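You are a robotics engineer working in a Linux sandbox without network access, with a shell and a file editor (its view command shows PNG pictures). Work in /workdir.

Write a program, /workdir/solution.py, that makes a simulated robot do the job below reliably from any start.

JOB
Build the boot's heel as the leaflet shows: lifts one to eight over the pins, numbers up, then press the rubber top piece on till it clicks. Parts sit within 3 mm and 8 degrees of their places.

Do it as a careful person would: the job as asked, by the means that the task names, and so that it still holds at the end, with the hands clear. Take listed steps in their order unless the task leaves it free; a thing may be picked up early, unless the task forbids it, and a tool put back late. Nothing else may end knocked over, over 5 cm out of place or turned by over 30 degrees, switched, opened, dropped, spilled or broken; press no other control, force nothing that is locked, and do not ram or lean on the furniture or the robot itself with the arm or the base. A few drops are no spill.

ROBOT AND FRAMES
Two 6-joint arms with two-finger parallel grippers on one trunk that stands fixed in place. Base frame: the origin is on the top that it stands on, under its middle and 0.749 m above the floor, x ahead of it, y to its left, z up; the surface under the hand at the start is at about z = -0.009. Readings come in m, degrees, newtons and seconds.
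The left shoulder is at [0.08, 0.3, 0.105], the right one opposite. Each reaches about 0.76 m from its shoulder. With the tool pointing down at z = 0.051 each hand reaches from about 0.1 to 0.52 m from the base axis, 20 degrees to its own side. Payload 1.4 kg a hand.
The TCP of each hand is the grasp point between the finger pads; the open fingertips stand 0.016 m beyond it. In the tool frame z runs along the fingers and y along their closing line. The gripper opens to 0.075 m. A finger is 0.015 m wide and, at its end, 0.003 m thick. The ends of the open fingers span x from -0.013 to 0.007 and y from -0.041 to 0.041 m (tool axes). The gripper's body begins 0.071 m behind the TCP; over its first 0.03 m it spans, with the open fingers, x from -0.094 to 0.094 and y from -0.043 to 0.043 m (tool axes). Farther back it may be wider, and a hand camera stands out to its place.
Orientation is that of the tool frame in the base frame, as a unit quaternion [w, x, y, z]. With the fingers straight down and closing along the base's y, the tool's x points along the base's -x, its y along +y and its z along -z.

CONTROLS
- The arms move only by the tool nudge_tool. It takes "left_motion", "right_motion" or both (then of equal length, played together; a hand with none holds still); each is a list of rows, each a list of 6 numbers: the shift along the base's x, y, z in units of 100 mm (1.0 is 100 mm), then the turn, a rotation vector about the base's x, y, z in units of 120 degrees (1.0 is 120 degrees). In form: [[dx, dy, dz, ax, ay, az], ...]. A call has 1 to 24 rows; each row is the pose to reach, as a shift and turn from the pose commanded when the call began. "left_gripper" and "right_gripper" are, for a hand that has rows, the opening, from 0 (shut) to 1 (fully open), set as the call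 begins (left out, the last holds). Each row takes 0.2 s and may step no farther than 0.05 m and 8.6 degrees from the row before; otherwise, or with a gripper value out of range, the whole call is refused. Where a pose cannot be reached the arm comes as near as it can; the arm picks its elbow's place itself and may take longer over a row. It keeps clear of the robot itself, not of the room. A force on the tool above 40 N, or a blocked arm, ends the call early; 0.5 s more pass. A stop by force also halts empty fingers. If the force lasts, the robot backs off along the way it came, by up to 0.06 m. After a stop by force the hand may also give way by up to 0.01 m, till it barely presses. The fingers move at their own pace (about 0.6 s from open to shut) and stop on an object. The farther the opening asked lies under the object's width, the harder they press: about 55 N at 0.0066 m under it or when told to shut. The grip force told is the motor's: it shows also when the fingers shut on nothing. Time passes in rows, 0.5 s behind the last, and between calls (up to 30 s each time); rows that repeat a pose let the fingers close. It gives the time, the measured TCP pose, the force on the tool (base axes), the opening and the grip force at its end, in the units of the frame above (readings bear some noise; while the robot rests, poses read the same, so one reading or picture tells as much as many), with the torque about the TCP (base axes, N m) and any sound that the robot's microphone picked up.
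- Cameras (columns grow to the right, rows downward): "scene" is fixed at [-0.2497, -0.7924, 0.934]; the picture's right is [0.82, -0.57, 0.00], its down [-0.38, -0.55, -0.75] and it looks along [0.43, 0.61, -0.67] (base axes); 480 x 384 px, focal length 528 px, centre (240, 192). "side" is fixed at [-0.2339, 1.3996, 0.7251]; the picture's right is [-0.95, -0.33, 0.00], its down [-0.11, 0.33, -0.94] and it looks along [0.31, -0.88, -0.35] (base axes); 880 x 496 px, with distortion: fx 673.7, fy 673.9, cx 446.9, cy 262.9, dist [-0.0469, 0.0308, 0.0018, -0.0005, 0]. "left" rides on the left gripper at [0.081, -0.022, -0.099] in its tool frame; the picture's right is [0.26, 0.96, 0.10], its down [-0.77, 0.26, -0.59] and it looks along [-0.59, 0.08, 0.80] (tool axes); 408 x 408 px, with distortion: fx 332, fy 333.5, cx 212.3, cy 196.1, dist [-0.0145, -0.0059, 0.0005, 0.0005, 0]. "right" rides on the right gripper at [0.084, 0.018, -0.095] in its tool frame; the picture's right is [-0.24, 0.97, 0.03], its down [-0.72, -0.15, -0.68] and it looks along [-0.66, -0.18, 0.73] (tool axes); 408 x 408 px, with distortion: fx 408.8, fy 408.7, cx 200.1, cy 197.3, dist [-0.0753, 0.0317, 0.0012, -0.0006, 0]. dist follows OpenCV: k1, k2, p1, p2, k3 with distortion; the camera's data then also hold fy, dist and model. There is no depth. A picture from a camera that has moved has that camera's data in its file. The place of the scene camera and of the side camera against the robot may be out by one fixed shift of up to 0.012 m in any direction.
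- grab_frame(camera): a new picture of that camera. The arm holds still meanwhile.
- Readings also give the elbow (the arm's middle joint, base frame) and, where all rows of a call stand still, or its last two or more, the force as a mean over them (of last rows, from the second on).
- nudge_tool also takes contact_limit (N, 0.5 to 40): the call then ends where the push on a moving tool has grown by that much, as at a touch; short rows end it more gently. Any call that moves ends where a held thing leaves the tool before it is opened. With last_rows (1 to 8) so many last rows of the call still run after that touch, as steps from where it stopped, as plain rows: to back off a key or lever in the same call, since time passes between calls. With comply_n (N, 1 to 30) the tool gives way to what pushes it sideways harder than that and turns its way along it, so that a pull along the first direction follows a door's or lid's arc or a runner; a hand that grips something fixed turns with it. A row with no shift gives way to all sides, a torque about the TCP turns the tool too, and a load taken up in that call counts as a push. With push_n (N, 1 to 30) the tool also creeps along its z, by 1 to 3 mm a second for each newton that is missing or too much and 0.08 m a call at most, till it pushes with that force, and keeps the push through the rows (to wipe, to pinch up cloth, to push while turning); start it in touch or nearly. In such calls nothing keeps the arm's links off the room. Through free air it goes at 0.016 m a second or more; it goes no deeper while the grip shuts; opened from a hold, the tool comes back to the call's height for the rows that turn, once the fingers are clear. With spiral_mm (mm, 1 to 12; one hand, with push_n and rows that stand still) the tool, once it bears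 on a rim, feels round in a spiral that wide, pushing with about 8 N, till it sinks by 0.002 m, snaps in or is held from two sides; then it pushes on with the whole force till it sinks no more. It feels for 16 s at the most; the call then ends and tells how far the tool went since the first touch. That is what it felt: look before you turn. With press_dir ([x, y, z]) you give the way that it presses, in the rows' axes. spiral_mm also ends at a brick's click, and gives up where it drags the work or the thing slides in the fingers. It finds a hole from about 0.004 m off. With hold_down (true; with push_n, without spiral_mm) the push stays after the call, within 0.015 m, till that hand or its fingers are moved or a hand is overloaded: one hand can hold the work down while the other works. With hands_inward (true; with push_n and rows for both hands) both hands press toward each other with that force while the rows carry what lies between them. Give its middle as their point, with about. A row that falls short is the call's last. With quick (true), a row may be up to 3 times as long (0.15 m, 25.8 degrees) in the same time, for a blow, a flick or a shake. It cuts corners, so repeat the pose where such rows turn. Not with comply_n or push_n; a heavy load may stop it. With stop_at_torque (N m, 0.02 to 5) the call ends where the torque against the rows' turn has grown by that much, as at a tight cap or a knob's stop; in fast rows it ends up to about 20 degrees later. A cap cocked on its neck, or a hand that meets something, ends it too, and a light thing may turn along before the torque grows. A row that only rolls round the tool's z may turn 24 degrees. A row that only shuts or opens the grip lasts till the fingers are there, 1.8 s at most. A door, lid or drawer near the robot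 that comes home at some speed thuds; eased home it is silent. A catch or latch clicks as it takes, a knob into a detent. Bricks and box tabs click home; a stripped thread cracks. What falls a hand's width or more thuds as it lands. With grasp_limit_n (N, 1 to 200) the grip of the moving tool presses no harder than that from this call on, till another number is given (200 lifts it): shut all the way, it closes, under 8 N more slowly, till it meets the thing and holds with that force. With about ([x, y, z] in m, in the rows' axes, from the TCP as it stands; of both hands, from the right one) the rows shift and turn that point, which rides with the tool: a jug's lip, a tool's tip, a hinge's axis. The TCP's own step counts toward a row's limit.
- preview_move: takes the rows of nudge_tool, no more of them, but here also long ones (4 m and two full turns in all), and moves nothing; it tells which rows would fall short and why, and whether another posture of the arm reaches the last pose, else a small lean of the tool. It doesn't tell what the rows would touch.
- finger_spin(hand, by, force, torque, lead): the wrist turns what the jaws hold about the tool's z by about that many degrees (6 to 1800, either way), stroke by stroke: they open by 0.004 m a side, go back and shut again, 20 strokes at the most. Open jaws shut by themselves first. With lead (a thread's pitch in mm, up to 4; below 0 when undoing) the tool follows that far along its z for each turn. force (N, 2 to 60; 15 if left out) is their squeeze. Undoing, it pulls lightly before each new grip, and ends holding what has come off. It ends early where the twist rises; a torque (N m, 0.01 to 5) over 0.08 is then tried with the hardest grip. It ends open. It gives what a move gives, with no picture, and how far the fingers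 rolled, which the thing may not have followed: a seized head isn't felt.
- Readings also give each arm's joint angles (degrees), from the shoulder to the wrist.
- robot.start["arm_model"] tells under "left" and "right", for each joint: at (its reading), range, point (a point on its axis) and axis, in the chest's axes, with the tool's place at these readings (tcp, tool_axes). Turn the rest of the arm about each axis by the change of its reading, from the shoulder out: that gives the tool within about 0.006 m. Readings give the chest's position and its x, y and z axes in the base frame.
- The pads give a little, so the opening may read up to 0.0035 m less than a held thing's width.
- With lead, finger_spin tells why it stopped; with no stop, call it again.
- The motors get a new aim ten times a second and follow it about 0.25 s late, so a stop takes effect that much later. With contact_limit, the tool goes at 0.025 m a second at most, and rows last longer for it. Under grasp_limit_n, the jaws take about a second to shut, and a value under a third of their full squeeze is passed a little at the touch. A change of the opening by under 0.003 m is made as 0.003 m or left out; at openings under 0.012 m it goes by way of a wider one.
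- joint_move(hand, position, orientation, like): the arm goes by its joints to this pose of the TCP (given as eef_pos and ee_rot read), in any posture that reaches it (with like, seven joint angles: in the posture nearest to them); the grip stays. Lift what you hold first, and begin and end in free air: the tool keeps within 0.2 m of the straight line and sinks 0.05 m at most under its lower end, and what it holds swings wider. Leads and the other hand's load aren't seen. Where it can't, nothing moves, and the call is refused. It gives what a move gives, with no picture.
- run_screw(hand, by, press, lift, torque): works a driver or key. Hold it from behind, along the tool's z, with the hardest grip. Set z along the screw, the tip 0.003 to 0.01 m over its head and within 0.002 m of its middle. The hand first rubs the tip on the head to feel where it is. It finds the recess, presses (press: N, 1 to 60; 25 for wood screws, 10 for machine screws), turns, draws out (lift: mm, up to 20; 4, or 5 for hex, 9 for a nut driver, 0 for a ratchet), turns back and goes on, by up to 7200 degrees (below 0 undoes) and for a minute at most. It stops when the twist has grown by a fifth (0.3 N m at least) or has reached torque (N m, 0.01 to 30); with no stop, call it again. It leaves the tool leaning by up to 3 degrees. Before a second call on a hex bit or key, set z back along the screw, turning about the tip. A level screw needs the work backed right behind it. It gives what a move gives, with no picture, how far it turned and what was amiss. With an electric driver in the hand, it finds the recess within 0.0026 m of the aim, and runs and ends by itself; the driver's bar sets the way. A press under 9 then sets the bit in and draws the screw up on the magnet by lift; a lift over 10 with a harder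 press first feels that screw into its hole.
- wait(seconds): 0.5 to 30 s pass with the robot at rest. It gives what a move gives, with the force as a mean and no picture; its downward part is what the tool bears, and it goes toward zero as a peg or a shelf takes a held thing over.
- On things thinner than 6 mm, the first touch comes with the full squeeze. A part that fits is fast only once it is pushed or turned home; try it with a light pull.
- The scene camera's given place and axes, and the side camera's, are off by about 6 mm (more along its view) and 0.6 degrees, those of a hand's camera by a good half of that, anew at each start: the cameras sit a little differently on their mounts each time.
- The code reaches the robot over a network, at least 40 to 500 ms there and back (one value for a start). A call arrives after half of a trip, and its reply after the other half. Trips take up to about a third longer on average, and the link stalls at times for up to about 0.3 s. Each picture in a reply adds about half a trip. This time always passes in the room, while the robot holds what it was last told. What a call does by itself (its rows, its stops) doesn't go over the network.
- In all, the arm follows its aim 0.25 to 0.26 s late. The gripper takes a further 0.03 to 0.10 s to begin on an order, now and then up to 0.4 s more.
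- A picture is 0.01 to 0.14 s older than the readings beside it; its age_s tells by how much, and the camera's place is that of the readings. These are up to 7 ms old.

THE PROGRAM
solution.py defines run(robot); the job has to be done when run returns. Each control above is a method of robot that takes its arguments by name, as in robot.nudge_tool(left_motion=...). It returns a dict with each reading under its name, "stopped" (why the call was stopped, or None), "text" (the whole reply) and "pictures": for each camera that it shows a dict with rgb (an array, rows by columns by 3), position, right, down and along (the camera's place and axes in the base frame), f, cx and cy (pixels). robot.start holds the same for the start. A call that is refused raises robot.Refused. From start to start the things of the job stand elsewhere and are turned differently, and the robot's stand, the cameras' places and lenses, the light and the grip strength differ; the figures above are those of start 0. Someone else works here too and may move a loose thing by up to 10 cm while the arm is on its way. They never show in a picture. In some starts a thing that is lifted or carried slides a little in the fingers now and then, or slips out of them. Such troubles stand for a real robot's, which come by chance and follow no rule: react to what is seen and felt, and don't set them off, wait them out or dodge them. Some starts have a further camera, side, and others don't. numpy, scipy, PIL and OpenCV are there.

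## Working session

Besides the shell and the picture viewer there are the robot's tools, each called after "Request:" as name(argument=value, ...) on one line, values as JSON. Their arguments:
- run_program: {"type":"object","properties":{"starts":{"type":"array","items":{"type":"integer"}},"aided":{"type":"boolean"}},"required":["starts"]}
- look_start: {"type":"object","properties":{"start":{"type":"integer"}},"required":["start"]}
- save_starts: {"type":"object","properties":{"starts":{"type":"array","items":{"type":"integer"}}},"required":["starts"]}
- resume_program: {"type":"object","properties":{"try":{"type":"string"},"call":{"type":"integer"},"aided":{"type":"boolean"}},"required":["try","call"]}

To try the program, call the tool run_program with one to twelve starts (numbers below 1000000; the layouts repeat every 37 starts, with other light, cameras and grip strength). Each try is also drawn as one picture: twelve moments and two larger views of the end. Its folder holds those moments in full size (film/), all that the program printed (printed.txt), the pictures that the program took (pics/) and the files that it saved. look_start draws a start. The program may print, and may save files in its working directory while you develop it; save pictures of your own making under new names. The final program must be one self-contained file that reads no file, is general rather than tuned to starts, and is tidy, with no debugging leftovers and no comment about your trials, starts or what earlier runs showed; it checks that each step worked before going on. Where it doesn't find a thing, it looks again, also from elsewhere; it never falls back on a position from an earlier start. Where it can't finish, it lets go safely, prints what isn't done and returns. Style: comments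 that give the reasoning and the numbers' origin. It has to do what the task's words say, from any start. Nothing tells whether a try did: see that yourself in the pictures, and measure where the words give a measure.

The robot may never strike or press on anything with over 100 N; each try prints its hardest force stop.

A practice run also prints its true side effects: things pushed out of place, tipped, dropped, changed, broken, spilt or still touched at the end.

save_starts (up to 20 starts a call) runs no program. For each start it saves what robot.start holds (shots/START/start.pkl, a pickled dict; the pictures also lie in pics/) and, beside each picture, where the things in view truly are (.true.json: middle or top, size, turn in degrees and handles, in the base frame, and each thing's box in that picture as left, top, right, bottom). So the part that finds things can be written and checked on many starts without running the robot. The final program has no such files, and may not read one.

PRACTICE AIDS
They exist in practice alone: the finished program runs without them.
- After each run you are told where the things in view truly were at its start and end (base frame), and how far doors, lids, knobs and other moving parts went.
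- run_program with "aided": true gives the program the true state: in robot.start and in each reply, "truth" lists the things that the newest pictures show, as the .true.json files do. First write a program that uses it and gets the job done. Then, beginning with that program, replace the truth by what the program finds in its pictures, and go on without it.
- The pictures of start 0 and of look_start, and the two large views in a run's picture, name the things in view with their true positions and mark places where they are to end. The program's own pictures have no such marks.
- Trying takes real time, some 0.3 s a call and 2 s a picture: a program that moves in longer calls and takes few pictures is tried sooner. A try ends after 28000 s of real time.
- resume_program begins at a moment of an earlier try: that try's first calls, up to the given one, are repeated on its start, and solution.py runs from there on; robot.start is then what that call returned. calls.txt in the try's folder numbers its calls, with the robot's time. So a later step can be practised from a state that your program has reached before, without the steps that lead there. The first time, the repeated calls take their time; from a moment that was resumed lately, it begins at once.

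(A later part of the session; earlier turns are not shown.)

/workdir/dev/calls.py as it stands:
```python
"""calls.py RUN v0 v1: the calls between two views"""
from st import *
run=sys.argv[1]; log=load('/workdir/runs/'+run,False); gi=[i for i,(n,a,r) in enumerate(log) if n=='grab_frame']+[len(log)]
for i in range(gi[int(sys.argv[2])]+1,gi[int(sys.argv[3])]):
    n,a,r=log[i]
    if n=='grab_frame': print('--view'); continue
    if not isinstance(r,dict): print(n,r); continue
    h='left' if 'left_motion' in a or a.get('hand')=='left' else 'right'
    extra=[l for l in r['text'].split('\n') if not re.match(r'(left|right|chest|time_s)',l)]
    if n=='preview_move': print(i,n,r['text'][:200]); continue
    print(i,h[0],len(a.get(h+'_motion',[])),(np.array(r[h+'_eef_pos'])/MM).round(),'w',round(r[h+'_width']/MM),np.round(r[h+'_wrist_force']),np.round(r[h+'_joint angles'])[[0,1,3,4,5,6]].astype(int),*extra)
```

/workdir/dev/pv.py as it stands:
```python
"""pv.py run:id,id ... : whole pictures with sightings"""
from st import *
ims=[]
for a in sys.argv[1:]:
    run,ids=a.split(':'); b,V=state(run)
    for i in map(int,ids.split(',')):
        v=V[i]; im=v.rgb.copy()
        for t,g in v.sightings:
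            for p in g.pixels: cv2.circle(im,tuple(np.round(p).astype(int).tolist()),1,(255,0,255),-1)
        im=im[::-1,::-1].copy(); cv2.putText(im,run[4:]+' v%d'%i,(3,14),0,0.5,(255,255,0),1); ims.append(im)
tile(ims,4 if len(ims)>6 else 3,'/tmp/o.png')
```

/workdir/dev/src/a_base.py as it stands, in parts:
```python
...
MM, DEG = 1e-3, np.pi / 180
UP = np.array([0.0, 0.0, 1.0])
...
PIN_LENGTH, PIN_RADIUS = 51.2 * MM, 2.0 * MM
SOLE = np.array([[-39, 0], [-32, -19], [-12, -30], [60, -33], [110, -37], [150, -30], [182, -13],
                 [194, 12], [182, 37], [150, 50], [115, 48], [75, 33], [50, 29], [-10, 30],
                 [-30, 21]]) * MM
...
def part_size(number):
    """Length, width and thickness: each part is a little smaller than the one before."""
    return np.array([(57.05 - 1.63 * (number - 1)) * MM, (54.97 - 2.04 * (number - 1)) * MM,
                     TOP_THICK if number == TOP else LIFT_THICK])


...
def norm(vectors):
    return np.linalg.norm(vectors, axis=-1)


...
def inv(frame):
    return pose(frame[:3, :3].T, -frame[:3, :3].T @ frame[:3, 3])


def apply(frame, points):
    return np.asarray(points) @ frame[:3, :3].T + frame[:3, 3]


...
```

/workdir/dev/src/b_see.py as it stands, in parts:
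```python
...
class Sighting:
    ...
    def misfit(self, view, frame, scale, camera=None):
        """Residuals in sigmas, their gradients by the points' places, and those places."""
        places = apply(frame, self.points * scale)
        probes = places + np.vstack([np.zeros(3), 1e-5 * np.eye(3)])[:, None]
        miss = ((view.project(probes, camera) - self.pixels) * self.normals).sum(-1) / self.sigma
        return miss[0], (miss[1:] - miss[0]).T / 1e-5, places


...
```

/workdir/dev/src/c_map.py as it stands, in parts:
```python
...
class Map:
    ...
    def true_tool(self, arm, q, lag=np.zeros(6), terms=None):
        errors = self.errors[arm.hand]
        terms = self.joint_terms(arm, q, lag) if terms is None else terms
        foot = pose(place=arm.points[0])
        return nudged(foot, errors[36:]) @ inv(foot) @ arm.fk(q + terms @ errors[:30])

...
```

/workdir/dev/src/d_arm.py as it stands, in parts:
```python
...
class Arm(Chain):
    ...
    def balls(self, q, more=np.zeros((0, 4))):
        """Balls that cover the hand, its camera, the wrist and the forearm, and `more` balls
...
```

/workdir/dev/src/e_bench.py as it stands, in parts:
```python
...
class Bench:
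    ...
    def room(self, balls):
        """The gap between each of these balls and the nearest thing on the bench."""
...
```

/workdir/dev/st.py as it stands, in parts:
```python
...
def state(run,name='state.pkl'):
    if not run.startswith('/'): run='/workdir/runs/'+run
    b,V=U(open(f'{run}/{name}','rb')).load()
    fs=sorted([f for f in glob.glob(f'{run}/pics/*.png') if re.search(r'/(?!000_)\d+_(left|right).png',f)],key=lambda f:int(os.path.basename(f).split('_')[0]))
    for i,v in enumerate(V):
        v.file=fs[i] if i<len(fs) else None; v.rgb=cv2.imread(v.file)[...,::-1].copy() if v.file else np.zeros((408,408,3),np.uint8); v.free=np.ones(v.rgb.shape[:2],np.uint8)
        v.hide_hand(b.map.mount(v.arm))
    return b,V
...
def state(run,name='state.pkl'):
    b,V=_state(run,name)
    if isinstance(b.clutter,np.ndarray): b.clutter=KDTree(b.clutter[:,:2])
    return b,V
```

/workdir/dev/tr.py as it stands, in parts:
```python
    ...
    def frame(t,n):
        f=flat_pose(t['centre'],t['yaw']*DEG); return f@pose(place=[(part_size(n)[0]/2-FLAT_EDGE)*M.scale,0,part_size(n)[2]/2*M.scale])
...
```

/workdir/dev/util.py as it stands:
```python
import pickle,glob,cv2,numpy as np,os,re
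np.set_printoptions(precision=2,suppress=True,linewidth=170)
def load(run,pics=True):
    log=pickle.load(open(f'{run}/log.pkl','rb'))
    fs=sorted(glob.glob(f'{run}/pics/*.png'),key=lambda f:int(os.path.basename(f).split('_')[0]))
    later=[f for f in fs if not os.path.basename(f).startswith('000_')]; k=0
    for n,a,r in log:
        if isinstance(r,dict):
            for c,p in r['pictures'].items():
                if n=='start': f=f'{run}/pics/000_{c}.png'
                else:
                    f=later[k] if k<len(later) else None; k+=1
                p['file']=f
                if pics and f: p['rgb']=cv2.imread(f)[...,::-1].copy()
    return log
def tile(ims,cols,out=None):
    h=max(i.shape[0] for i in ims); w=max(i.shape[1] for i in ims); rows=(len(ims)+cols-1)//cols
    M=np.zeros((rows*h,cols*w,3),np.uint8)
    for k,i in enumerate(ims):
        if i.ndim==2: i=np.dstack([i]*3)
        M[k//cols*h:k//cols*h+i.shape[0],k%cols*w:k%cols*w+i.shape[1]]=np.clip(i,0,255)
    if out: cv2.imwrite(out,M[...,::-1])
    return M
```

View /tmp/o.png

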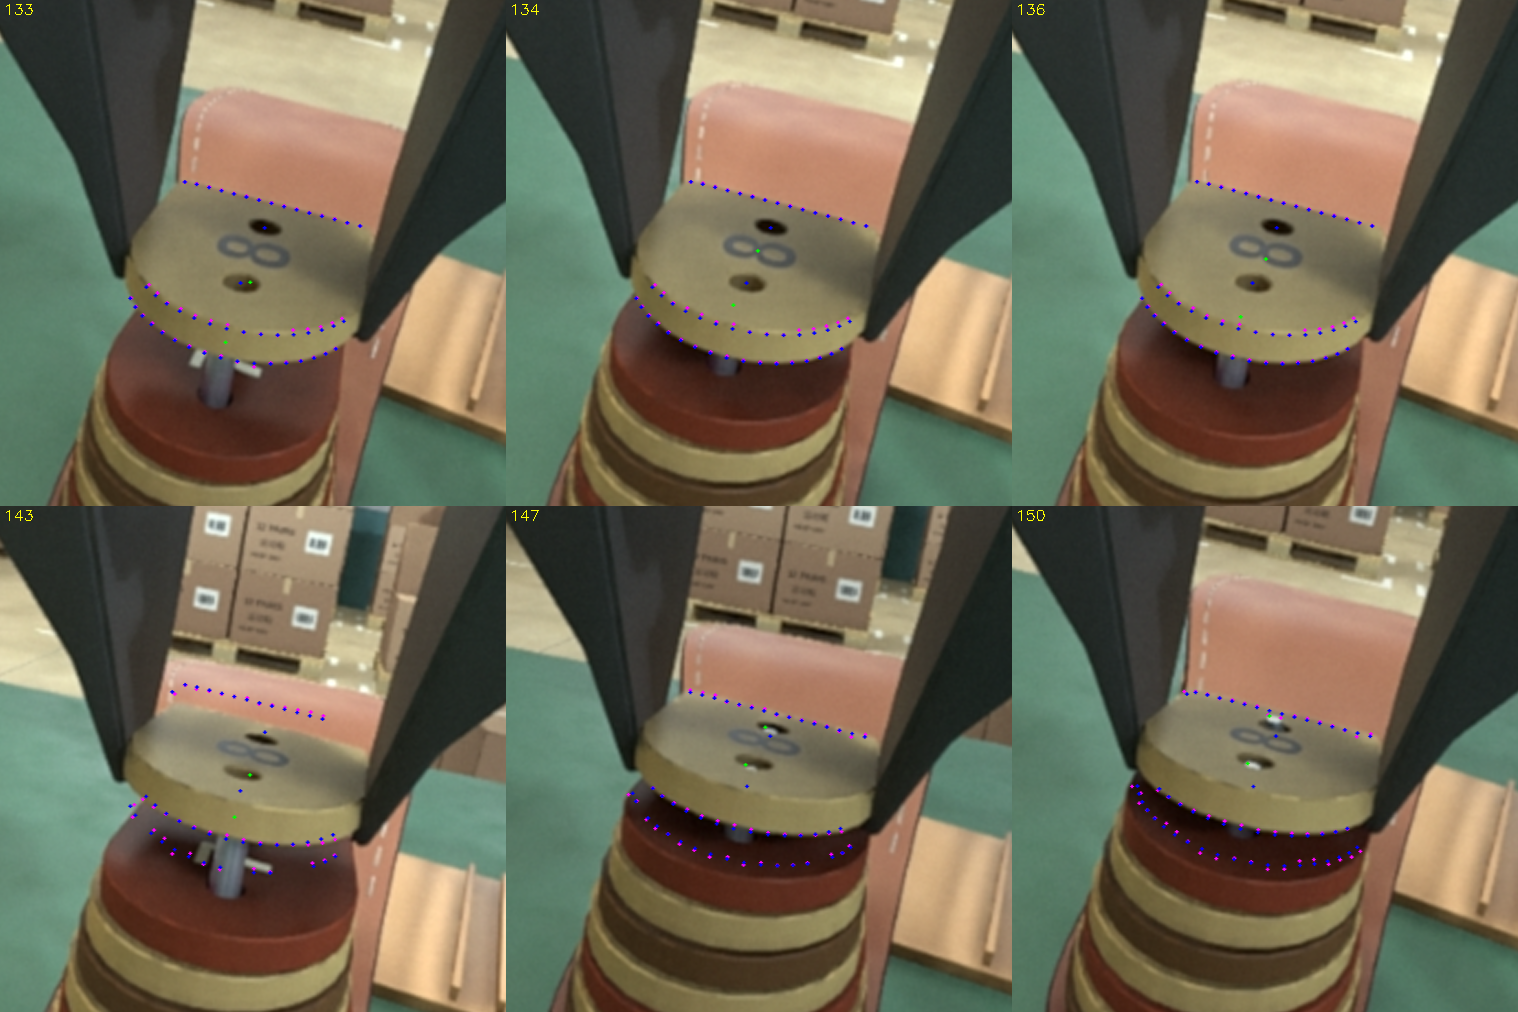

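```bash
cd /workdir/dev && export OMP_NUM_THREADS=1 && cat > dr.py <<'E'
"""joint lag before/after each set-down"""
from st import *
np.set_printoptions(precision=1,floatmode='fixed',sign=' ')
for run in sys.argv[1:]:
    b,V=state(run); M=b.map; print(run)
    for i,v in enumerate(V[:-1]):
        w=V[i+1]
        if hasattr(v,'held') and v.width<0.07 and v.sightings and hasattr(w,'held') and not w.sightings:
            z=(PIN_LENGTH+part_size(v.number)[2])*M.scale
            a,c=[(inv(b.heel.frame)@u.tool@u.held)[:3,3]/MM-[0,0,z/MM] for u in (v,w)]
            if c[2]>-2 or v.number>=7: print(' v%d'%i,v.number,v.arm.hand[0],a,c,'lag',v.lag/DEG,'->',w.lag/DEG,'dq',((w.q-v.q)/DEG)[[0,4,5]])
E
python dr.py 024_start19 024_start32 024_start14 021_start1 021_start14
```

```text
024_start19
 v126 7 r [ 0.5 -0.6  6.9] [ -0.4  -0.5 -10.1] lag [-0.2  0.7 -0.4  0.7  0.7  0.3] -> [-0.2  0.7 -0.7  0.6  0.7  0.3] dq [ 0.0  0.1 -0.0]
 v133 8 l [-0.6 -0.5  6.1] [-0.8 -1.5 -0.5] lag [-0.5  0.7 -0.3  0.4  0.3  0.3] -> [-0.5 -0.4 -0.5  0.5  0.3  0.3] dq [ 0.1  0.0  0.1]
 v135 8 l [ 1.5 -0.1  5.7] [ 2.1 -0.6 -0.4] lag [-0.3  0.9 -0.3  0.6  0.7  0.5] -> [-0.3  0.1 -1.3  0.9  0.6  0.4] dq [ 0.1 -0.0 -0.1]
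 v137 8 l [-1.9 -0.7  5.9] [-1.7 -0.6 -0.7] lag [-0.4  0.9 -0.1  0.5  0.3  0.4] -> [-0.4  0.0 -1.1  0.8  0.3  0.4] dq [ 0.1  0.0  0.0]
 v141 8 l [ 3.6  0.2  4.9] [ 3.6 -0.1 -0.6] lag [-0.4  1.0 -0.3  0.4  0.5  0.4] -> [-0.3 -0.1 -1.0  0.6  0.5  0.3] dq [ 0.1  0.0  0.0]
 v145 8 l [-4.1 -1.0  6.4] [-3.3 -1.0 -1.3] lag [-0.2  0.7 -0.1  0.2  0.6  0.5] -> [-0.2 -0.2 -0.8  0.3  0.6  0.3] dq [ 0.1 -0.0 -0.0]
 v149 8 l [-0.0  0.0  6.3] [-0.4 -1.7 -9.0] lag [-0.1  1.1 -0.4  0.5  0.7  0.3] -> [-0.1  1.0 -0.7  0.9  0.8  0.1] dq [ 0.1  0.0 -0.1]
 v157 8 l [-0.7 -0.8  5.1] [ 0.3 -1.3 -9.6] lag [-0.3  1.0 -0.5  0.6 -0.8 -0.4] -> [-0.2  0.9 -0.6  0.7 -0.7 -0.1] dq [ 0.2  0.1  0.2]
 v171 9 l [-0.0  0.2  7.2] [ 0.3  0.1 -1.3] lag [-0.3  0.8 -0.5  0.7 -0.8  0.3] -> [-0.3  0.5 -0.8  0.7 -0.6  0.3] dq [ 0.1  0.2  0.1]
 v173 9 l [ 0.6 -1.2  5.7] [ 1.4 -2.9  0.5] lag [-0.4  1.1 -0.6  0.7 -0.8  0.4] -> [-0.2  0.5 -1.0  1.1 -0.6  0.4] dq [ 0.3  0.2  0.0]
 v175 9 l [-1.4  0.9  4.8] [-0.6  0.8  1.1] lag [-0.2  0.7  0.3  0.1 -0.5  0.5] -> [-0.2  0.6 -0.8  0.7 -0.3  0.3] dq [ 0.1  0.1  0.0]
 v177 9 l [ 1.7 -3.6  5.3] [ 2.4 -3.9  0.7] lag [-0.4  0.8 -0.1  0.3 -0.8  0.5] -> [-0.3  0.3 -0.5  0.4 -0.5  0.5] dq [ 0.1  0.3 -0.0]
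 v183 9 l [-3.6  0.5  6.4] [-3.0  0.0  0.5] lag [-0.3  0.7 -0.2  0.3 -0.7  0.3] -> [-0.2  0.4 -1.0  0.9 -0.6  0.3] dq [ 0.1  0.1  0.1]
 v189 9 l [ 0.3 -1.1  4.9] [ 0.5  0.5 -1.2] lag [-0.4  0.9 -0.4  0.4 -0.9  0.6] -> [-0.3  0.8 -1.1  0.7 -0.7  0.6] dq [-0.0  0.2 -0.0]
 v201 9 l [-0.1 -0.4  5.4] [ 0.3 -1.7 -0.4] lag [-0.2  1.3 -1.0  1.0  0.7  0.5] -> [-0.1  0.9 -1.4  1.2  0.8  0.5] dq [ 0.1  0.0  0.0]
 v205 9 l [ 1.8 -0.2  6.1] [ 1.5 -0.2  0.2] lag [-0.3  1.2 -0.6  0.6  0.4  0.2] -> [-0.3  0.3 -0.5  0.4  0.4  0.3] dq [ 0.0  0.0 -0.0]
 v208 9 l [-1.5  0.2  6.4] [-0.5 -0.2 -2.8] lag [-0.2  0.8 -0.1  0.2  0.7  0.7] -> [-0.2  0.6 -0.4  0.2  0.5  0.7] dq [ 0.1 -0.1  0.1]
 v221 9 l [-0.2 -0.7  5.7] [-0.3 -0.4 -2.8] lag [-0.3  0.8 -0.2  0.3  0.4  0.4] -> [-0.3  0.5 -0.4  0.4  0.6  0.3] dq [ 0.1  0.2 -0.0]
024_start32
 v89 7 r [ 0.4  0.6  6.5] [ -0.8  -0.3 -10.6] lag [-0.3  0.8 -0.5  0.6  0.5  0.4] -> [-0.1  0.9 -1.0  0.9  0.4  0.5] dq [ 0.1 -0.1  0.0]
 v99 8 l [-0.5 -0.9  5.9] [ 0.2 -1.7 -0.7] lag [-0.3  0.6 -0.5  0.7  0.7  0.4] -> [-0.2 -0.4 -1.4  1.2  0.7  0.5] dq [ 0.1 -0.1 -0.0]
 v102 8 l [ 1.3  0.3  5.5] [ 0.7  0.2 -7.4] lag [-0.3  0.6 -0.2  0.7  0.4  0.1] -> [-0.4  0.3 -0.8  1.1  0.4  0.2] dq [ 0.0  0.0 -0.0]
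 v122 9 l [-0.1 -0.0  5.3] [ 1.1 -0.4  0.6] lag [-0.3  0.7 -0.2  0.7 -0.6 -0.1] -> [-0.1  0.4 -1.1  1.2 -0.5 -0.1] dq [ 0.2  0.1  0.2]
 v125 9 l [ 0.1 -1.4  6.6] [ 1.0 -3.1  0.8] lag [-0.3  1.0 -0.8  0.9 -0.3 -0.1] -> [ 0.0  0.2 -1.2  1.1 -0.1  0.1] dq [ 0.2  0.2  0.2]
 v127 9 l [-0.6  2.1  6.6] [ 0.2  2.3  0.7] lag [-0.1  0.9 -0.7  1.0 -0.3 -0.0] -> [-0.1  0.6 -1.5  1.4 -0.1  0.1] dq [ 0.1  0.2  0.0]
 v129 9 l [ 0.6 -3.6  5.5] [ 0.6 -6.1 -0.4] lag [-0.2  0.9 -0.5  0.7 -0.5 -0.1] -> [-0.2  0.4 -1.0  1.3 -0.4 -0.0] dq [ 0.2  0.1  0.2]
 v134 9 l [-0.7  3.7  6.7] [-0.9  3.0  0.8] lag [-0.2  1.2 -1.2  1.3 -0.4 -0.5] -> [-0.2  0.3 -1.4  1.2 -0.4 -0.4] dq [ 0.0 -0.0  0.0]
 v137 9 l [-0.0  0.3  5.7] [ 0.8  0.1  0.6] lag [-0.2  1.0 -0.7  1.1 -0.3 -0.2] -> [-0.2  0.5 -1.3  1.4 -0.3 -0.2] dq [ 0.1  0.0  0.1]
 v148 9 l [-0.3  0.2  6.9] [-0.4 -0.9 -2.8] lag [-0.3  0.9 -0.6  0.8 -0.4 -0.2] -> [-0.2  0.7 -0.9  1.1 -0.4 -0.1] dq [ 0.1  0.1  0.1]
024_start14
 v36 1 r [ 0.1  0.3  6.9] [-0.1  0.2  1.2] lag [-0.4  1.0 -0.6  0.8 -0.8 -0.3] -> [-0.4 -0.3 -1.9  1.5 -0.8 -0.4] dq [ 0.1  0.0  0.1]
 v97 7 r [ 0.3  0.7  7.1] [ -0.2   1.2 -12.5] lag [-0.2  1.0 -0.7  0.6 -0.6 -0.5] -> [-0.3  1.0 -0.6  0.6 -0.5 -0.4] dq [ 0.0  0.0  0.1]
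 v105 8 r [-0.1  0.1  6.4] [ 0.4 -0.2 -7.5] lag [-0.5  0.7 -0.5  0.3 -0.7 -0.5] -> [-0.5  0.8 -1.1  1.0 -0.7 -0.5] dq [-0.0 -0.0 -0.0]
021_start1
 v86 7 l [ 0.3 -0.2  6.2] [ -0.3  -0.7 -12.3] lag [-0.1  1.1 -0.8  0.8  0.7  0.4] -> [-0.0  0.8 -0.4  0.6  0.7  0.3] dq [ 0.0 -0.0 -0.0]
 v94 8 r [ 0.4 -0.5  6.3] [ 0.3 -0.5  1.5] lag [-0.4  1.0 -0.3  0.8 -0.8 -0.4] -> [-0.4 -0.2 -1.2  1.0 -0.8 -0.4] dq [ 0.1  0.1  0.1]
 v97 8 r [-0.5 -1.8  5.9] [-0.2 -2.7 -8.7] lag [-0.4  0.7 -0.2  0.5 -0.8 -0.5] -> [-0.2  0.3  0.1  0.3 -0.4 -0.4] dq [ 0.2  0.4  0.1]
 v105 9 r [-0.5 -0.4  5.6] [-0.3 -0.8  0.1] lag [-0.2  0.9 -0.4  0.7  0.4  0.5] -> [-0.2  0.4 -0.6  0.8  0.4  0.3] dq [ 0.0  0.0  0.0]
 v107 9 r [-2.3  0.5  6.5] [-2.4  0.8  0.7] lag [-0.2  0.9 -0.5  1.0  0.5  0.5] -> [-0.2  0.3 -0.8  0.8  0.5  0.4] dq [ 0.0 -0.0 -0.0]
 v111 9 r [ 1.4 -0.1  6.0] [ 1.1 -0.8 -2.7] lag [-0.3  0.7 -0.1  0.5  0.4  0.4] -> [-0.3  0.6 -0.3  0.5  0.4  0.4] dq [ 0.0 -0.0  0.0]
021_start14
 v36 1 r [ 0.3  0.5  6.6] [-0.4  0.9  0.6] lag [-0.4  0.8 -0.5  0.6 -0.7 -0.5] -> [-0.4 -0.8 -1.5  0.8 -0.7 -0.5] dq [ 0.0 -0.0  0.1]
 v101 7 r [ 0.2 -0.1  5.5] [ -0.2   0.5 -12.3] lag [-0.2  0.8 -0.6  0.7 -0.4 -0.4] -> [-0.2  0.8 -0.9  0.8 -0.3 -0.3] dq [ 0.0  0.1  0.1]
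 v108 8 r [-0.6  0.3  6.4] [-0.1  0.3 -8.6] lag [-0.4  1.1 -1.0  1.1 -0.6 -0.4] -> [-0.3  0.7 -0.8  0.8 -0.3 -0.4] dq [ 0.0  0.3  0.1]
```

```bash
cd /workdir/dev && export OMP_NUM_THREADS=1 && python calls.py 024_start19 208 210 | cut -c1-250 | head -16; echo; python calls.py 024_start19 221 223 | cut -c1-250; echo; python calls.py 024_start32 148 150 | cut -c1-250; grep -h "PRESS (8, 16\|PRESS (20" ../runs/02[14]_*/trace.txt; tail -4 ../runs/024_start32/trace.txt;  rm -f /tmp/o.png; python pv.py 024_start19:209,222,223 024_start32:149,150
```

```text
1381 l 6 [318. -19. 184.] w 36 [ 4. -5.  5.] [ 49  22  66  72  76 -33]
--view
1383 l 12 [318. -19. 182.] w 36 [ 3. -1.  9.] [ 49  18  71  67  76 -33]
1384 l 12 [318. -19. 181.] w 36 [-1.  2. 17.] [ 49  15  77  61  76 -33]
1385 l 12 [317. -20. 176.] w 36 [-4.  6. 22.] [ 49  12  82  57  76 -33]
1386 l 12 [316. -19. 173.] w 36 [-6.  9. 29.] [ 49  11  85  54  76 -33]
1387 l 12 [316. -19. 172.] w 36 [-6.  9. 33.] [ 49  10  86  53  76 -33]
1388 l 0 [317. -18. 182.] w 36 [-4.  6. -0.] [ 48   9  85  53  76 -33]
1389 l 1 [317. -18. 182.] w 36 [-2.  4.  4.] [ 48   9  85  53  76 -33]
1390 l 5 [317. -18. 182.] w 36 [-2.  5.  3.] [ 48   9  85  53  76 -33]
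1391 l 7 [316. -17. 226.] w 36 [-3.  4. -5.] [ 48  13  70  66  75 -33]
1392 preview_move every row is in reach
1393 l 13 [160.   8.  62.] w 36 [ 1. -4.  0.] [ 70  -1 121  38  84 -12]
1394 l 9 [158.   9.  27.] w 36 [0. 0. 3.] [ 70   1 127  29  84 -12]
1395 l 9 [158.   6.  30.] w 36 [ 1. -0.  2.] [ 70   1 127  29  84 -12]
1396 l 4 [158.   6.  20.] w 36 [0. 0. 2.] [ 70   2 128  27  84 -12]

1540 l 6 [318. -20. 184.] w 36 [ 4. -3.  5.] [ 49  22  65  72  76 -34]
--view
1542 l 12 [318. -20. 183.] w 36 [3. 0. 9.] [ 49  19  70  68  76 -33]
1543 l 12 [317. -20. 181.] w 37 [ 2.  2. 17.] [ 49  15  76  62  76 -33] heard: snap
1544 l 0 [318. -19. 182.] w 37 [-2.  2. -2.] [ 49  15  76  62  76 -33]
1545 l 1 [318. -19. 182.] w 37 [1. 1. 1.] [ 49  15  76  62  76 -33]
1546 l 12 [318. -19. 180.] w 37 [ 1.  3. 18.] [ 48  10  85  54  75 -33]
1547 l 0 [318. -19. 182.] w 37 [ 2. -4.  3.] [ 48  10  85  54  75 -33]
1548 l 1 [318. -19. 182.] w 37 [ 1. -0.  2.] [ 48  10  85  54  75 -33]
1549 l 5 [320. -20. 183.] w 75 [ 1. -1.  2.] [ 48  10  85  53  75 -33]
1550 l 6 [318. -17. 225.] w 75 [-6.  6. -8.] [ 48  12  72  64  75 -33]

1034 l 7 [294.  73. 181.] w 43 [ 3. -4.  4.] [ 47   4  87  72 106  45]
--view
1036 l 12 [294.  73. 180.] w 43 [ 1. -0. 11.] [ 47   2  91  68 106  45]
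1037 l 12 [294.  73. 178.] w 43 [-0.  0. 17.] [ 48   0  94  66 107  45] heard: snap
1038 l 0 [294.  74. 179.] w 43 [ 1. -2.  3.] [ 47   0  94  66 107  45]
1039 l 1 [294.  74. 179.] w 43 [-1. -0.  1.] [ 47   0  94  66 107  45]
1040 l 12 [294.  74. 177.] w 44 [-4. -2. 20.] [ 48  -4  99  60 108  45]
1041 l 0 [294.  74. 178.] w 44 [-4.  3. -3.] [ 48  -4  99  60 108  45]
1042 l 1 [294.  75. 180.] w 44 [-1.  0.  0.] [ 48  -5  99  60 108  45] heard: pop
1043 l 5 [294.  75. 180.] w 75 [0. 0. 2.] [ 48  -5  99  60 108  45]
1044 l 6 [294.  76. 220.] w 75 [-5.  5. -7.] [ 48  -2  87  70 108  45]
  PRESS (8, 16, 24, 30, 30) {} [-1.1 -0.7 -1.7] True
  PRESS (20,) {} [-0.6 -0.5 -0.9] True
  PRESS (8, 16, 24, 30, 30) {} [-1.9  1.1 -2.7] True
  PRESS (20,) {} [-0.6  0.9 -0.7] True
  PRESS (8, 16, 24, 30, 30) {} [-1.8  1.9 -1. ] False
  PRESS (8, 16, 24, 30, 30) {} [-1.1  1.1 -1.3] True
  PRESS (20,) {} [-0.3  0.7 -0.9] True
  PRESS (8, 16, 24, 30, 30) {} [-0.3  1.1 -1.1] True
  PRESS (20,) {} [-0.9  0.4  1.3] True
  PRESS (8, 16, 24, 30, 30) {} [-0.3  1.1 -1.1] True
   ['heard: pop'] t 1220.9 F [-1  0  0]
  PRESS (20,) {} [-0.9  0.4  1.3] True
  v150 home True
```

View /tmp/o.png

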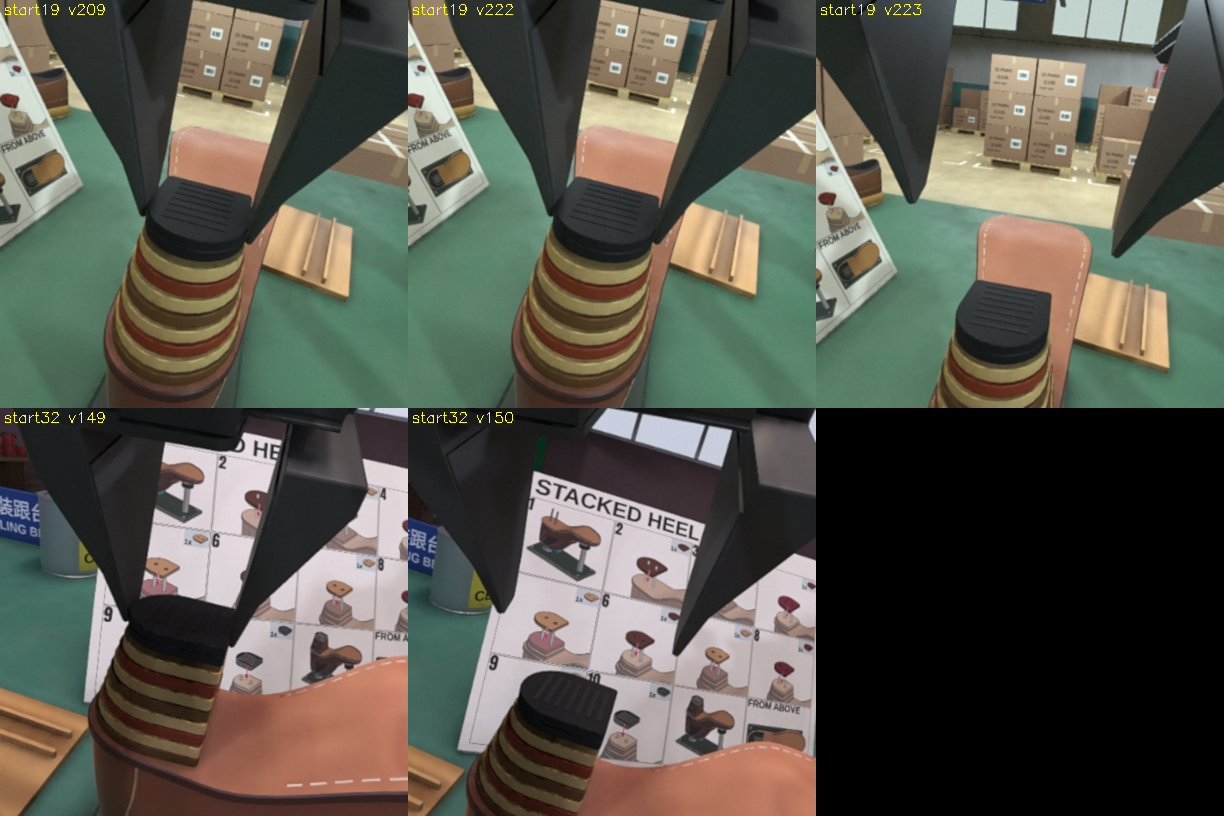

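```bash
cd /workdir/dev && export OMP_NUM_THREADS=1 && for a in "024_start17 48 49" "024_start32 111 112" "024_start32 141 142" "024_start14 65 67" "024_start7 63 65"; do echo == $a; python calls.py $a | cut -c1-170 | head -9; done; rm -f /tmp/o.png; python pv.py 024_start17:48 024_start32:111,141 024_start14:66 024_start7:63,65
```

```text
== 024_start17 48 49
147 r 9 [ 360. -217.   59.] w 75 [ 2. -6. 13.] [  10   13  105   70   66 -113]
148 r 5 [ 360. -217.   59.] w 75 [ 2. -6. 14.] [  10   13  105   70   66 -113]
149 r 6 [ 358. -216.   79.] w 75 [-4. -1. -2.] [  11   13  100   76   68 -114]
150 r 0 [ 359. -216.   79.] w 75 [ 0. -1. -0.] [  11   13  100   76   68 -114]
151 preview_move every row is in reach
152 r 6 [ 360. -216.   75.] w 75 [ 0. -0.  1.] [  11   13  101   74   67 -114]
== 024_start32 111 112
737 l 9 [140. 186.  39.] w 75 [-0. -1.  2.] [  30  -20  143   71   56 -110]
738 l 9 [140. 188.  39.] w 75 [ 2. -2.  0.] [  30  -20  143   71   57 -109]
739 l 5 [140. 188.  39.] w 75 [ 1. -1.  1.] [  30  -20  143   71   57 -109]
740 l 6 [142. 187.  80.] w 75 [ 0. -1. -1.] [  30  -23  134   82   57 -109]
741 l 0 [142. 187.  80.] w 75 [ 0. -1. -1.] [  30  -23  134   82   57 -109]
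742 preview_move left hand would fall short: row 22, 23, 24 (row 22: the arm would meet the robot's body; short by 0.013 m and 0.0 degrees; no clear posture reaches the l
743 preview_move left hand would fall short: row 22, 23, 24 (row 22: the arm would meet the robot's body; short by 0.012 m and 0.0 degrees; no clear posture reaches the l
744 preview_move left hand would fall short: row 22, 23, 24 (row 22: the arm would meet the robot's body; short by 0.012 m and 0.0 degrees; no clear posture reaches the l
745 preview_move left hand would fall short: row 22, 23, 24 (row 22: the arm would meet the robot's body; short by 0.011 m and 0.0 degrees; no clear posture reaches the l
== 024_start32 141 142
972 l 9 [131. 178.  44.] w 75 [2. 0. 1.] [ 78  -2 132  67  98 -28]
973 l 5 [131. 178.  44.] w 75 [ 1. -0.  0.] [ 78  -2 132  67  98 -28]
974 l 6 [131. 178.  44.] w 75 [ 1. -0.  1.] [ 78  -2 132  67  98 -28]
975 l 0 [131. 178.  45.] w 75 [ 0. -1. -0.] [ 77  -2 132  67  98 -28]
976 preview_move every row is in reach
977 preview_move left hand would fall short: row 24 (row 24: the arm would meet the robot's body; short by 0.005 m and 0.0 degrees; no clear posture reaches the last pose
978 preview_move left hand would fall short: row 24 (row 24: the arm would meet the robot's body; short by 0.018 m and 0.0 degrees; no clear posture reaches the last pose
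979 preview_move left hand would fall short: row 23, 24 (row 23: the arm would meet the robot's body; short by 0.009 m and 0.0 degrees; no clear posture reaches the last 
980 preview_move left hand would fall short: row 23, 24 (row 23: the arm would meet the robot's body; short by 0.014 m and 0.0 degrees; no clear posture reaches the last 
== 024_start14 65 67
286 l 9 [134.  26.  46.] w 75 [0. 0. 2.] [ 76   1 121  47 103  54]
287 l 9 [133.  29.  45.] w 75 [ 1. -0.  2.] [ 76   0 122  47 103  54]
288 l 9 [133.  28.  46.] w 75 [-0.  0.  3.] [ 76   0 121  47 103  54]
--view
290 l 5 [133.  28.  46.] w 63 [1. 2. 3.] [ 76   0 121  47 103  54]
291 l 7 [136.  25.  39.] w 63 [-3. -1. 10.] [ 76   1 123  45 104  54]
292 l 3 [136.  25.  39.] w 63 [-3.  2. 10.] [ 76   1 123  45 104  54]
293 l 3 [136.  24.  38.] w 63 [-4.  2. 12.] [ 76   1 123  44 105  54]
294 l 3 [136.  24.  38.] w 63 [-4.  3. 13.] [ 76   1 123  44 105  54]
== 024_start7 63 65
398 r 5 [122.  79.  26.] w 69 [-0. -0.  1.] [80 37 78 65 89  7]
399 r 6 [121.  80.  16.] w 69 [0. 1. 5.] [80 38 79 63 89  7]
400 r 3 [121.  80.  16.] w 69 [-1.  0.  5.] [80 38 79 63 89  7]
401 r 3 [121.  80.  16.] w 69 [1. 4. 6.] [80 38 79 63 89  7]
402 r 3 [121.  80.  16.] w 69 [1. 6. 7.] [80 38 79 63 89  7]
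403 r 5 [122.  79.  16.] w 75 [0. 1. 1.] [80 38 79 63 89  7]
404 r 6 [122.  77.  37.] w 75 [ 0. -1. -3.] [79 38 75 69 89  7]
405 r 0 [122.  77.  36.] w 75 [ 0.  2. -0.] [79 38 75 69 89  7]
406 preview_move left hand would fall short: row 11, 12, 13, 14, 15, 16, 17, 18, 19, 20, 21, 22, 23, 24 (row 11: the arm would meet the other arm; short by 0.032 m and 21
```

View /tmp/o.png

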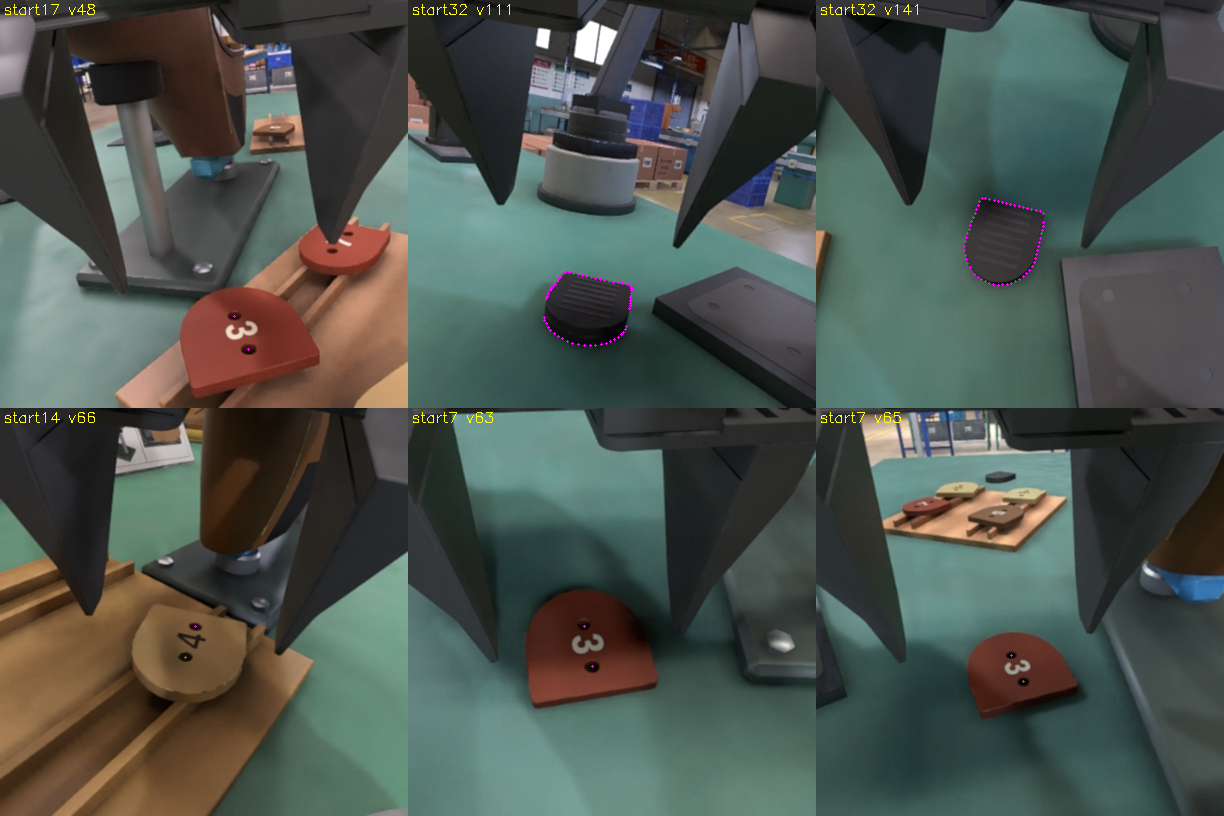

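```bash
cd /workdir/dev && export OMP_NUM_THREADS=1 && cat > room.py <<'E'
"""room.py RUN:call ... model's room at a call's end"""
from st import *
for a in sys.argv[1:]:
    run,k=a.split(':'); b,V=state(run); log=load('/workdir/runs/'+run,False); n,args,r=log[int(k)]
    arm=b.arms['right_motion' in args]; q=np.radians(r[arm.hand+'_joint angles'])[arm.REAL]
    B=arm.balls(q); R=b.room(B); i=np.argsort(R)[:3]; T=b.map.true_tool(arm,q)
    print(a,'scale %.3f'%b.map.scale,[(int(j),round(R[j]/MM),(apply(inv(b.heel.frame),B[j,:3])/MM).round()) for j in i],'tcp',(apply(inv(b.heel.frame),T[:3,3])/MM).round())
    S=np.c_[SOLE,np.interp(SOLE[:,0],[0.05,0.09,0.19],[0,0.02,0.028])]*b.map.scale; L=apply(inv(T)@b.heel.frame,S)/MM
    print('  sole in tool',L[np.argsort(norm(L-[-40,0,-80]))[:3]].round().tolist())
E
python room.py 024_start17:147 024_start14:294; python calls.py 024_start17 49 50 | head -3; cat hand.py | head -30
```

```text
024_start17:147 scale 1.011 [(8, 3, array([215.,  -0.,  25.])), (6, 9, array([239.,  40.,  44.])), (9, 16, array([224.,  16., -15.]))] tcp [229.  72. -63.]
  sole in tool [[-88.0, 7.0, -59.0], [-90.0, 35.0, -60.0], [-108.0, -19.0, -47.0]]
024_start14:294 scale 0.963 [(10, 6, array([-192.,  -98.,  -11.])), (1, 8, array([-67., -49.,  24.])), (3, 11, array([-22., -56.,   3.]))] tcp [-93. -28. -82.]
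  sole in tool [[-86.0, 2.0, -56.0], [-85.0, -18.0, -57.0], [-102.0, 16.0, -50.0]]
154 r 9 [ 361. -217.   58.] w 75 [ 2. -6. 13.] [  10   13  105   70   66 -114]
155 r 5 [ 361. -217.   58.] w 75 [ 3. -7. 14.] [  10   13  105   70   66 -114]
156 r 6 [ 358. -216.   77.] w 75 [-4. -2. -2.] [  11   13  100   76   68 -114]
from st import *
b,V=state('017_start0'); ims=[]; L=b.arms[0]
for v in V[-6:-1]:
    im=cv2.resize(v.rgb,None,fx=1.3,fy=1.3)
    C,R=L.balls(v.otherq); C=apply(v.other@inv(b.map.true_tool(L,v.otherq)),C)
    for c,r in zip(C,R): cv2.circle(im,tuple((v.project(c)*1.3).astype(int).tolist()),int(1.3*r*v.focal[0]/norm(c-v.pose[:3,3])),(255,255,0),1)
    B=np.array([[x,y,z] for z in(-71,-101) for x,y in((-94,-43),(-94,43),(6,43),(6,-43))])*MM
    P=(v.project(apply(v.other,B))*1.3).astype(np.int32); cv2.polylines(im,[P[:4],P[4:]],True,(255,0,0),1)
    ims.append(im[::-1,::-1])
tile(ims,3,'/tmp/o.png')
```

```bash
cd /workdir/dev && export OMP_NUM_THREADS=1 && cat > t3.py <<'E'
from st import *
run='024_start7'; b,V=state(run); M=b.map; log=load('/workdir/runs/'+run,False); G=[r for n,a,r in log if n=='grab_frame']
print(M.bench,M.scale)
def things(r): t=r['truth']; return t['things'] if isinstance(t,dict) else t
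for v,r in list(zip(V,G))[53:]:
    for t,g in v.sightings:
        if len(g.points)==4 and t.frame[0,3]<0.2: print(v.index,v.arm.hand,(t.frame[:3,3]-UP*M.bench)/MM,t.leeway,g.misfit(v,t.frame,M.scale)[0],[x['centre'] for x in things(r) if x['name']=='heel lift' and x['centre'][0]<0.2], 'tool z',(v.tool[2,3]-M.bench)/MM, r[v.arm.hand+'_eef_pos'][2] if v.arm.hand+'_eef_pos' in r else '')
arm=b.arms[1]; r=log[400][2]; q=np.radians(r['right_joint angles'])[arm.REAL]; T=M.true_tool(arm,q)
print((apply(T,[[x,y,0.0155] for x in(-0.007,0.006) for y in (-0.035,0.035)])[:,2]-M.bench)/MM)
E
python t3.py; python room.py 024_start7:400; grep -A1 "^3 right" ../runs/024_start7/trace.txt | cut -c1-110; python - <<'E'
import pickle,re,collections
for s in (17,19,14):
    L=pickle.load(open(f'/workdir/runs/024_start{s}/log.pkl','rb'))
    P=[l[2]['text'] for l in L if l[0]=='preview_move']
    for t in (P[-17:-1] if s==14 else [t for t in P[-400 if s==19 else -25:] if 'short' in t][:3]): print(s,re.sub(r'row (\d+)(, \d+)*, (\d+)',r'\1-\3',t)[28:150])
E
```

```text
-0.006651408431762769 1.0342917884027252
57 right [117.28  80.69  10.27] 0.001 [-0.26 -0.14  0.47 -0.36] [[0.121, 0.084, -0.004]] tool z 49.15594580296534 
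58 right [117.28  80.69  10.27] 0.001 [-0.13  1.88 -0.01 -1.51] [[0.121, 0.084, -0.004]] tool z 57.48797212641473 
59 right [117.28  80.69  10.27] 0.001 [ 0.33  3.36 -0.58 -1.45] [[0.121, 0.084, -0.004]] tool z 35.96789150433735 
61 right [121.71  80.46   6.77] 0.001 [-0.41  0.05  0.28 -0.04] [[0.124, 0.082, -0.004]] tool z 45.95943168105434 
62 right [121.71  80.46   6.77] 0.001 [-0.03  0.19  0.37 -0.02] [[0.124, 0.082, -0.004]] tool z 61.18621877446332 
63 right [121.71  80.46   6.77] 0.001 [ 0.52  0.7  -0.8  -0.65] [[0.124, 0.082, -0.004]] tool z 29.798834738387058 
64 right [163.59 140.51  14.71] 0.02 [ 0.01  0.02 -0.01  0.01] [[0.173, 0.143, -0.004]] tool z 55.539351454390896 
65 right [179.48 152.78  10.87] 0.02 [ 0.    0.04 -0.01 -0.01] [[0.183, 0.158, -0.004]] tool z 62.34247395388064 
[3.77 4.27 3.75 4.26]
024_start7:400 scale 1.034 [(2, 10, array([148., -72., -61.])), (1, 27, array([ 112., -100.,  -16.])), (3, 28, array([ 79., -82., -49.]))] tcp [ 167. -119. -110.]
  sole in tool [[-34.0, -89.0, -133.0], [7.0, -88.0, -137.0], [-84.0, -105.0, -116.0]]
3 right 90 12 op 55.6 at [ 262 -170   23] tilt 0  REST [120  80  -2] t 287 cpu 25
  v56 held [ 1.8 -0.2  3.7] [0 0 0] sup 0.96 w 54.4 d 4.0  F [ 3  3 -1]
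--
3 right 180 0 op 52.7 at [119  79   8] tilt 0  REST [119  79   2] t 350 cpu 28
  preview right hand would fall short: row 5, 6, 7, 8, 9, 10, 11, 12, 13, 14 (row 5: the arm would meet the ot
--
3 right 180 0 op 52.6 at [121  80   7] tilt 0  REST [121  80   1] t 387 cpu 32
  !! take the fingers do not get down beside it (after v63)
3 right 90 18 op 55.6 at [122  80   7] tilt 0  REST [122  80   0] t 415 cpu 35
  preview right hand would fall short: row 7, 8, 9, 10, 11, 12, 13, 14 (row 7: the arm would meet the other ar
--
3 right 180 18 op 52.6 at [164 141  15] tilt 0  REST [ 320 -280   -2] t 429 cpu 41
  !! take it lies otherwise than before (after v65)
17 11-24 (row 11: the arm would meet the other arm; short by 0.065 m and 54.0 degrees; no clear posture reaches the last pose
17 11-24 (row 11: the arm would meet the other arm; short by 0.05 m and 42.0 degrees; no clear posture reaches the last pose 
17 11-24 (row 11: the arm would meet the other arm; short by 0.034 m and 29.0 degrees; no clear posture reaches the last pose
19  11-24 (row 11: the arm would meet the other arm; short by 0.055 m and 12.0 degrees; no clear posture reaches the last pos
19  13-24 (row 13: the arm would meet the other arm; short by 0.025 m and 8.0 degrees; no clear posture reaches the last pose
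19  13-24 (row 13: the arm would meet the other arm; short by 0.022 m and 7.0 degrees; no clear posture reaches the last pose
14  21-24 (row 21: the arm would meet the robot's body; short by 0.013 m and 0.0 degrees; no clear posture reaches the last p
14  21-24 (row 21: the arm would meet the robot's body; short by 0.014 m and 0.0 degrees; no clear posture reaches the last p
14  21-24 (row 21: the arm would meet the robot's body; short by 0.015 m and 0.0 degrees; no clear posture reaches the last p
14  21-24 (row 21: the arm would meet the robot's body; short by 0.02 m and 0.0 degrees; no clear posture reaches the last po
14  19-24 (row 19: the arm would meet the robot's body; short by 0.016 m and 0.0 degrees; no clear posture reaches the last p
14  19-24 (row 19: the arm would meet the robot's body; short by 0.013 m and 0.0 degrees; no clear posture reaches the last p
14 14-24 (row 14: the arm would meet the robot's body; short by 0.028 m and 3.0 degrees; no clear posture reaches the last po
14  20-24 (row 20: the arm would meet the robot's body; short by 0.013 m and 0.0 degrees; no clear posture reaches the last p
14  21-24 (row 21: the arm would meet the robot's body; short by 0.017 m and 0.0 degrees; no clear posture reaches the last p
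14  21-24 (row 21: the arm would meet the robot's body; short by 0.01 m and 0.0 degrees; no clear posture reaches the last po
14  21-24 (row 21: the arm would meet the robot's body; short by 0.014 m and 0.0 degrees; no clear posture reaches the last p
14  21-24 (row 21: the arm would meet the robot's body; short by 0.015 m and 0.0 degrees; no clear posture reaches the last p
14  21-24 (row 21: the arm would meet the robot's body; short by 0.017 m and 0.0 degrees; no clear posture reaches the last p
14  21-24 (row 21: the arm would meet the robot's body; short by 0.018 m and 0.0 degrees; no clear posture reaches the last p
14  21-24 (row 21: the arm would meet the robot's body; short by 0.02 m and 0.0 degrees; no clear posture reaches the last po
14  20-24 (row 20: the arm would meet the robot's body; short by 0.003 m and 0.0 degrees; no clear posture reaches the last p
```

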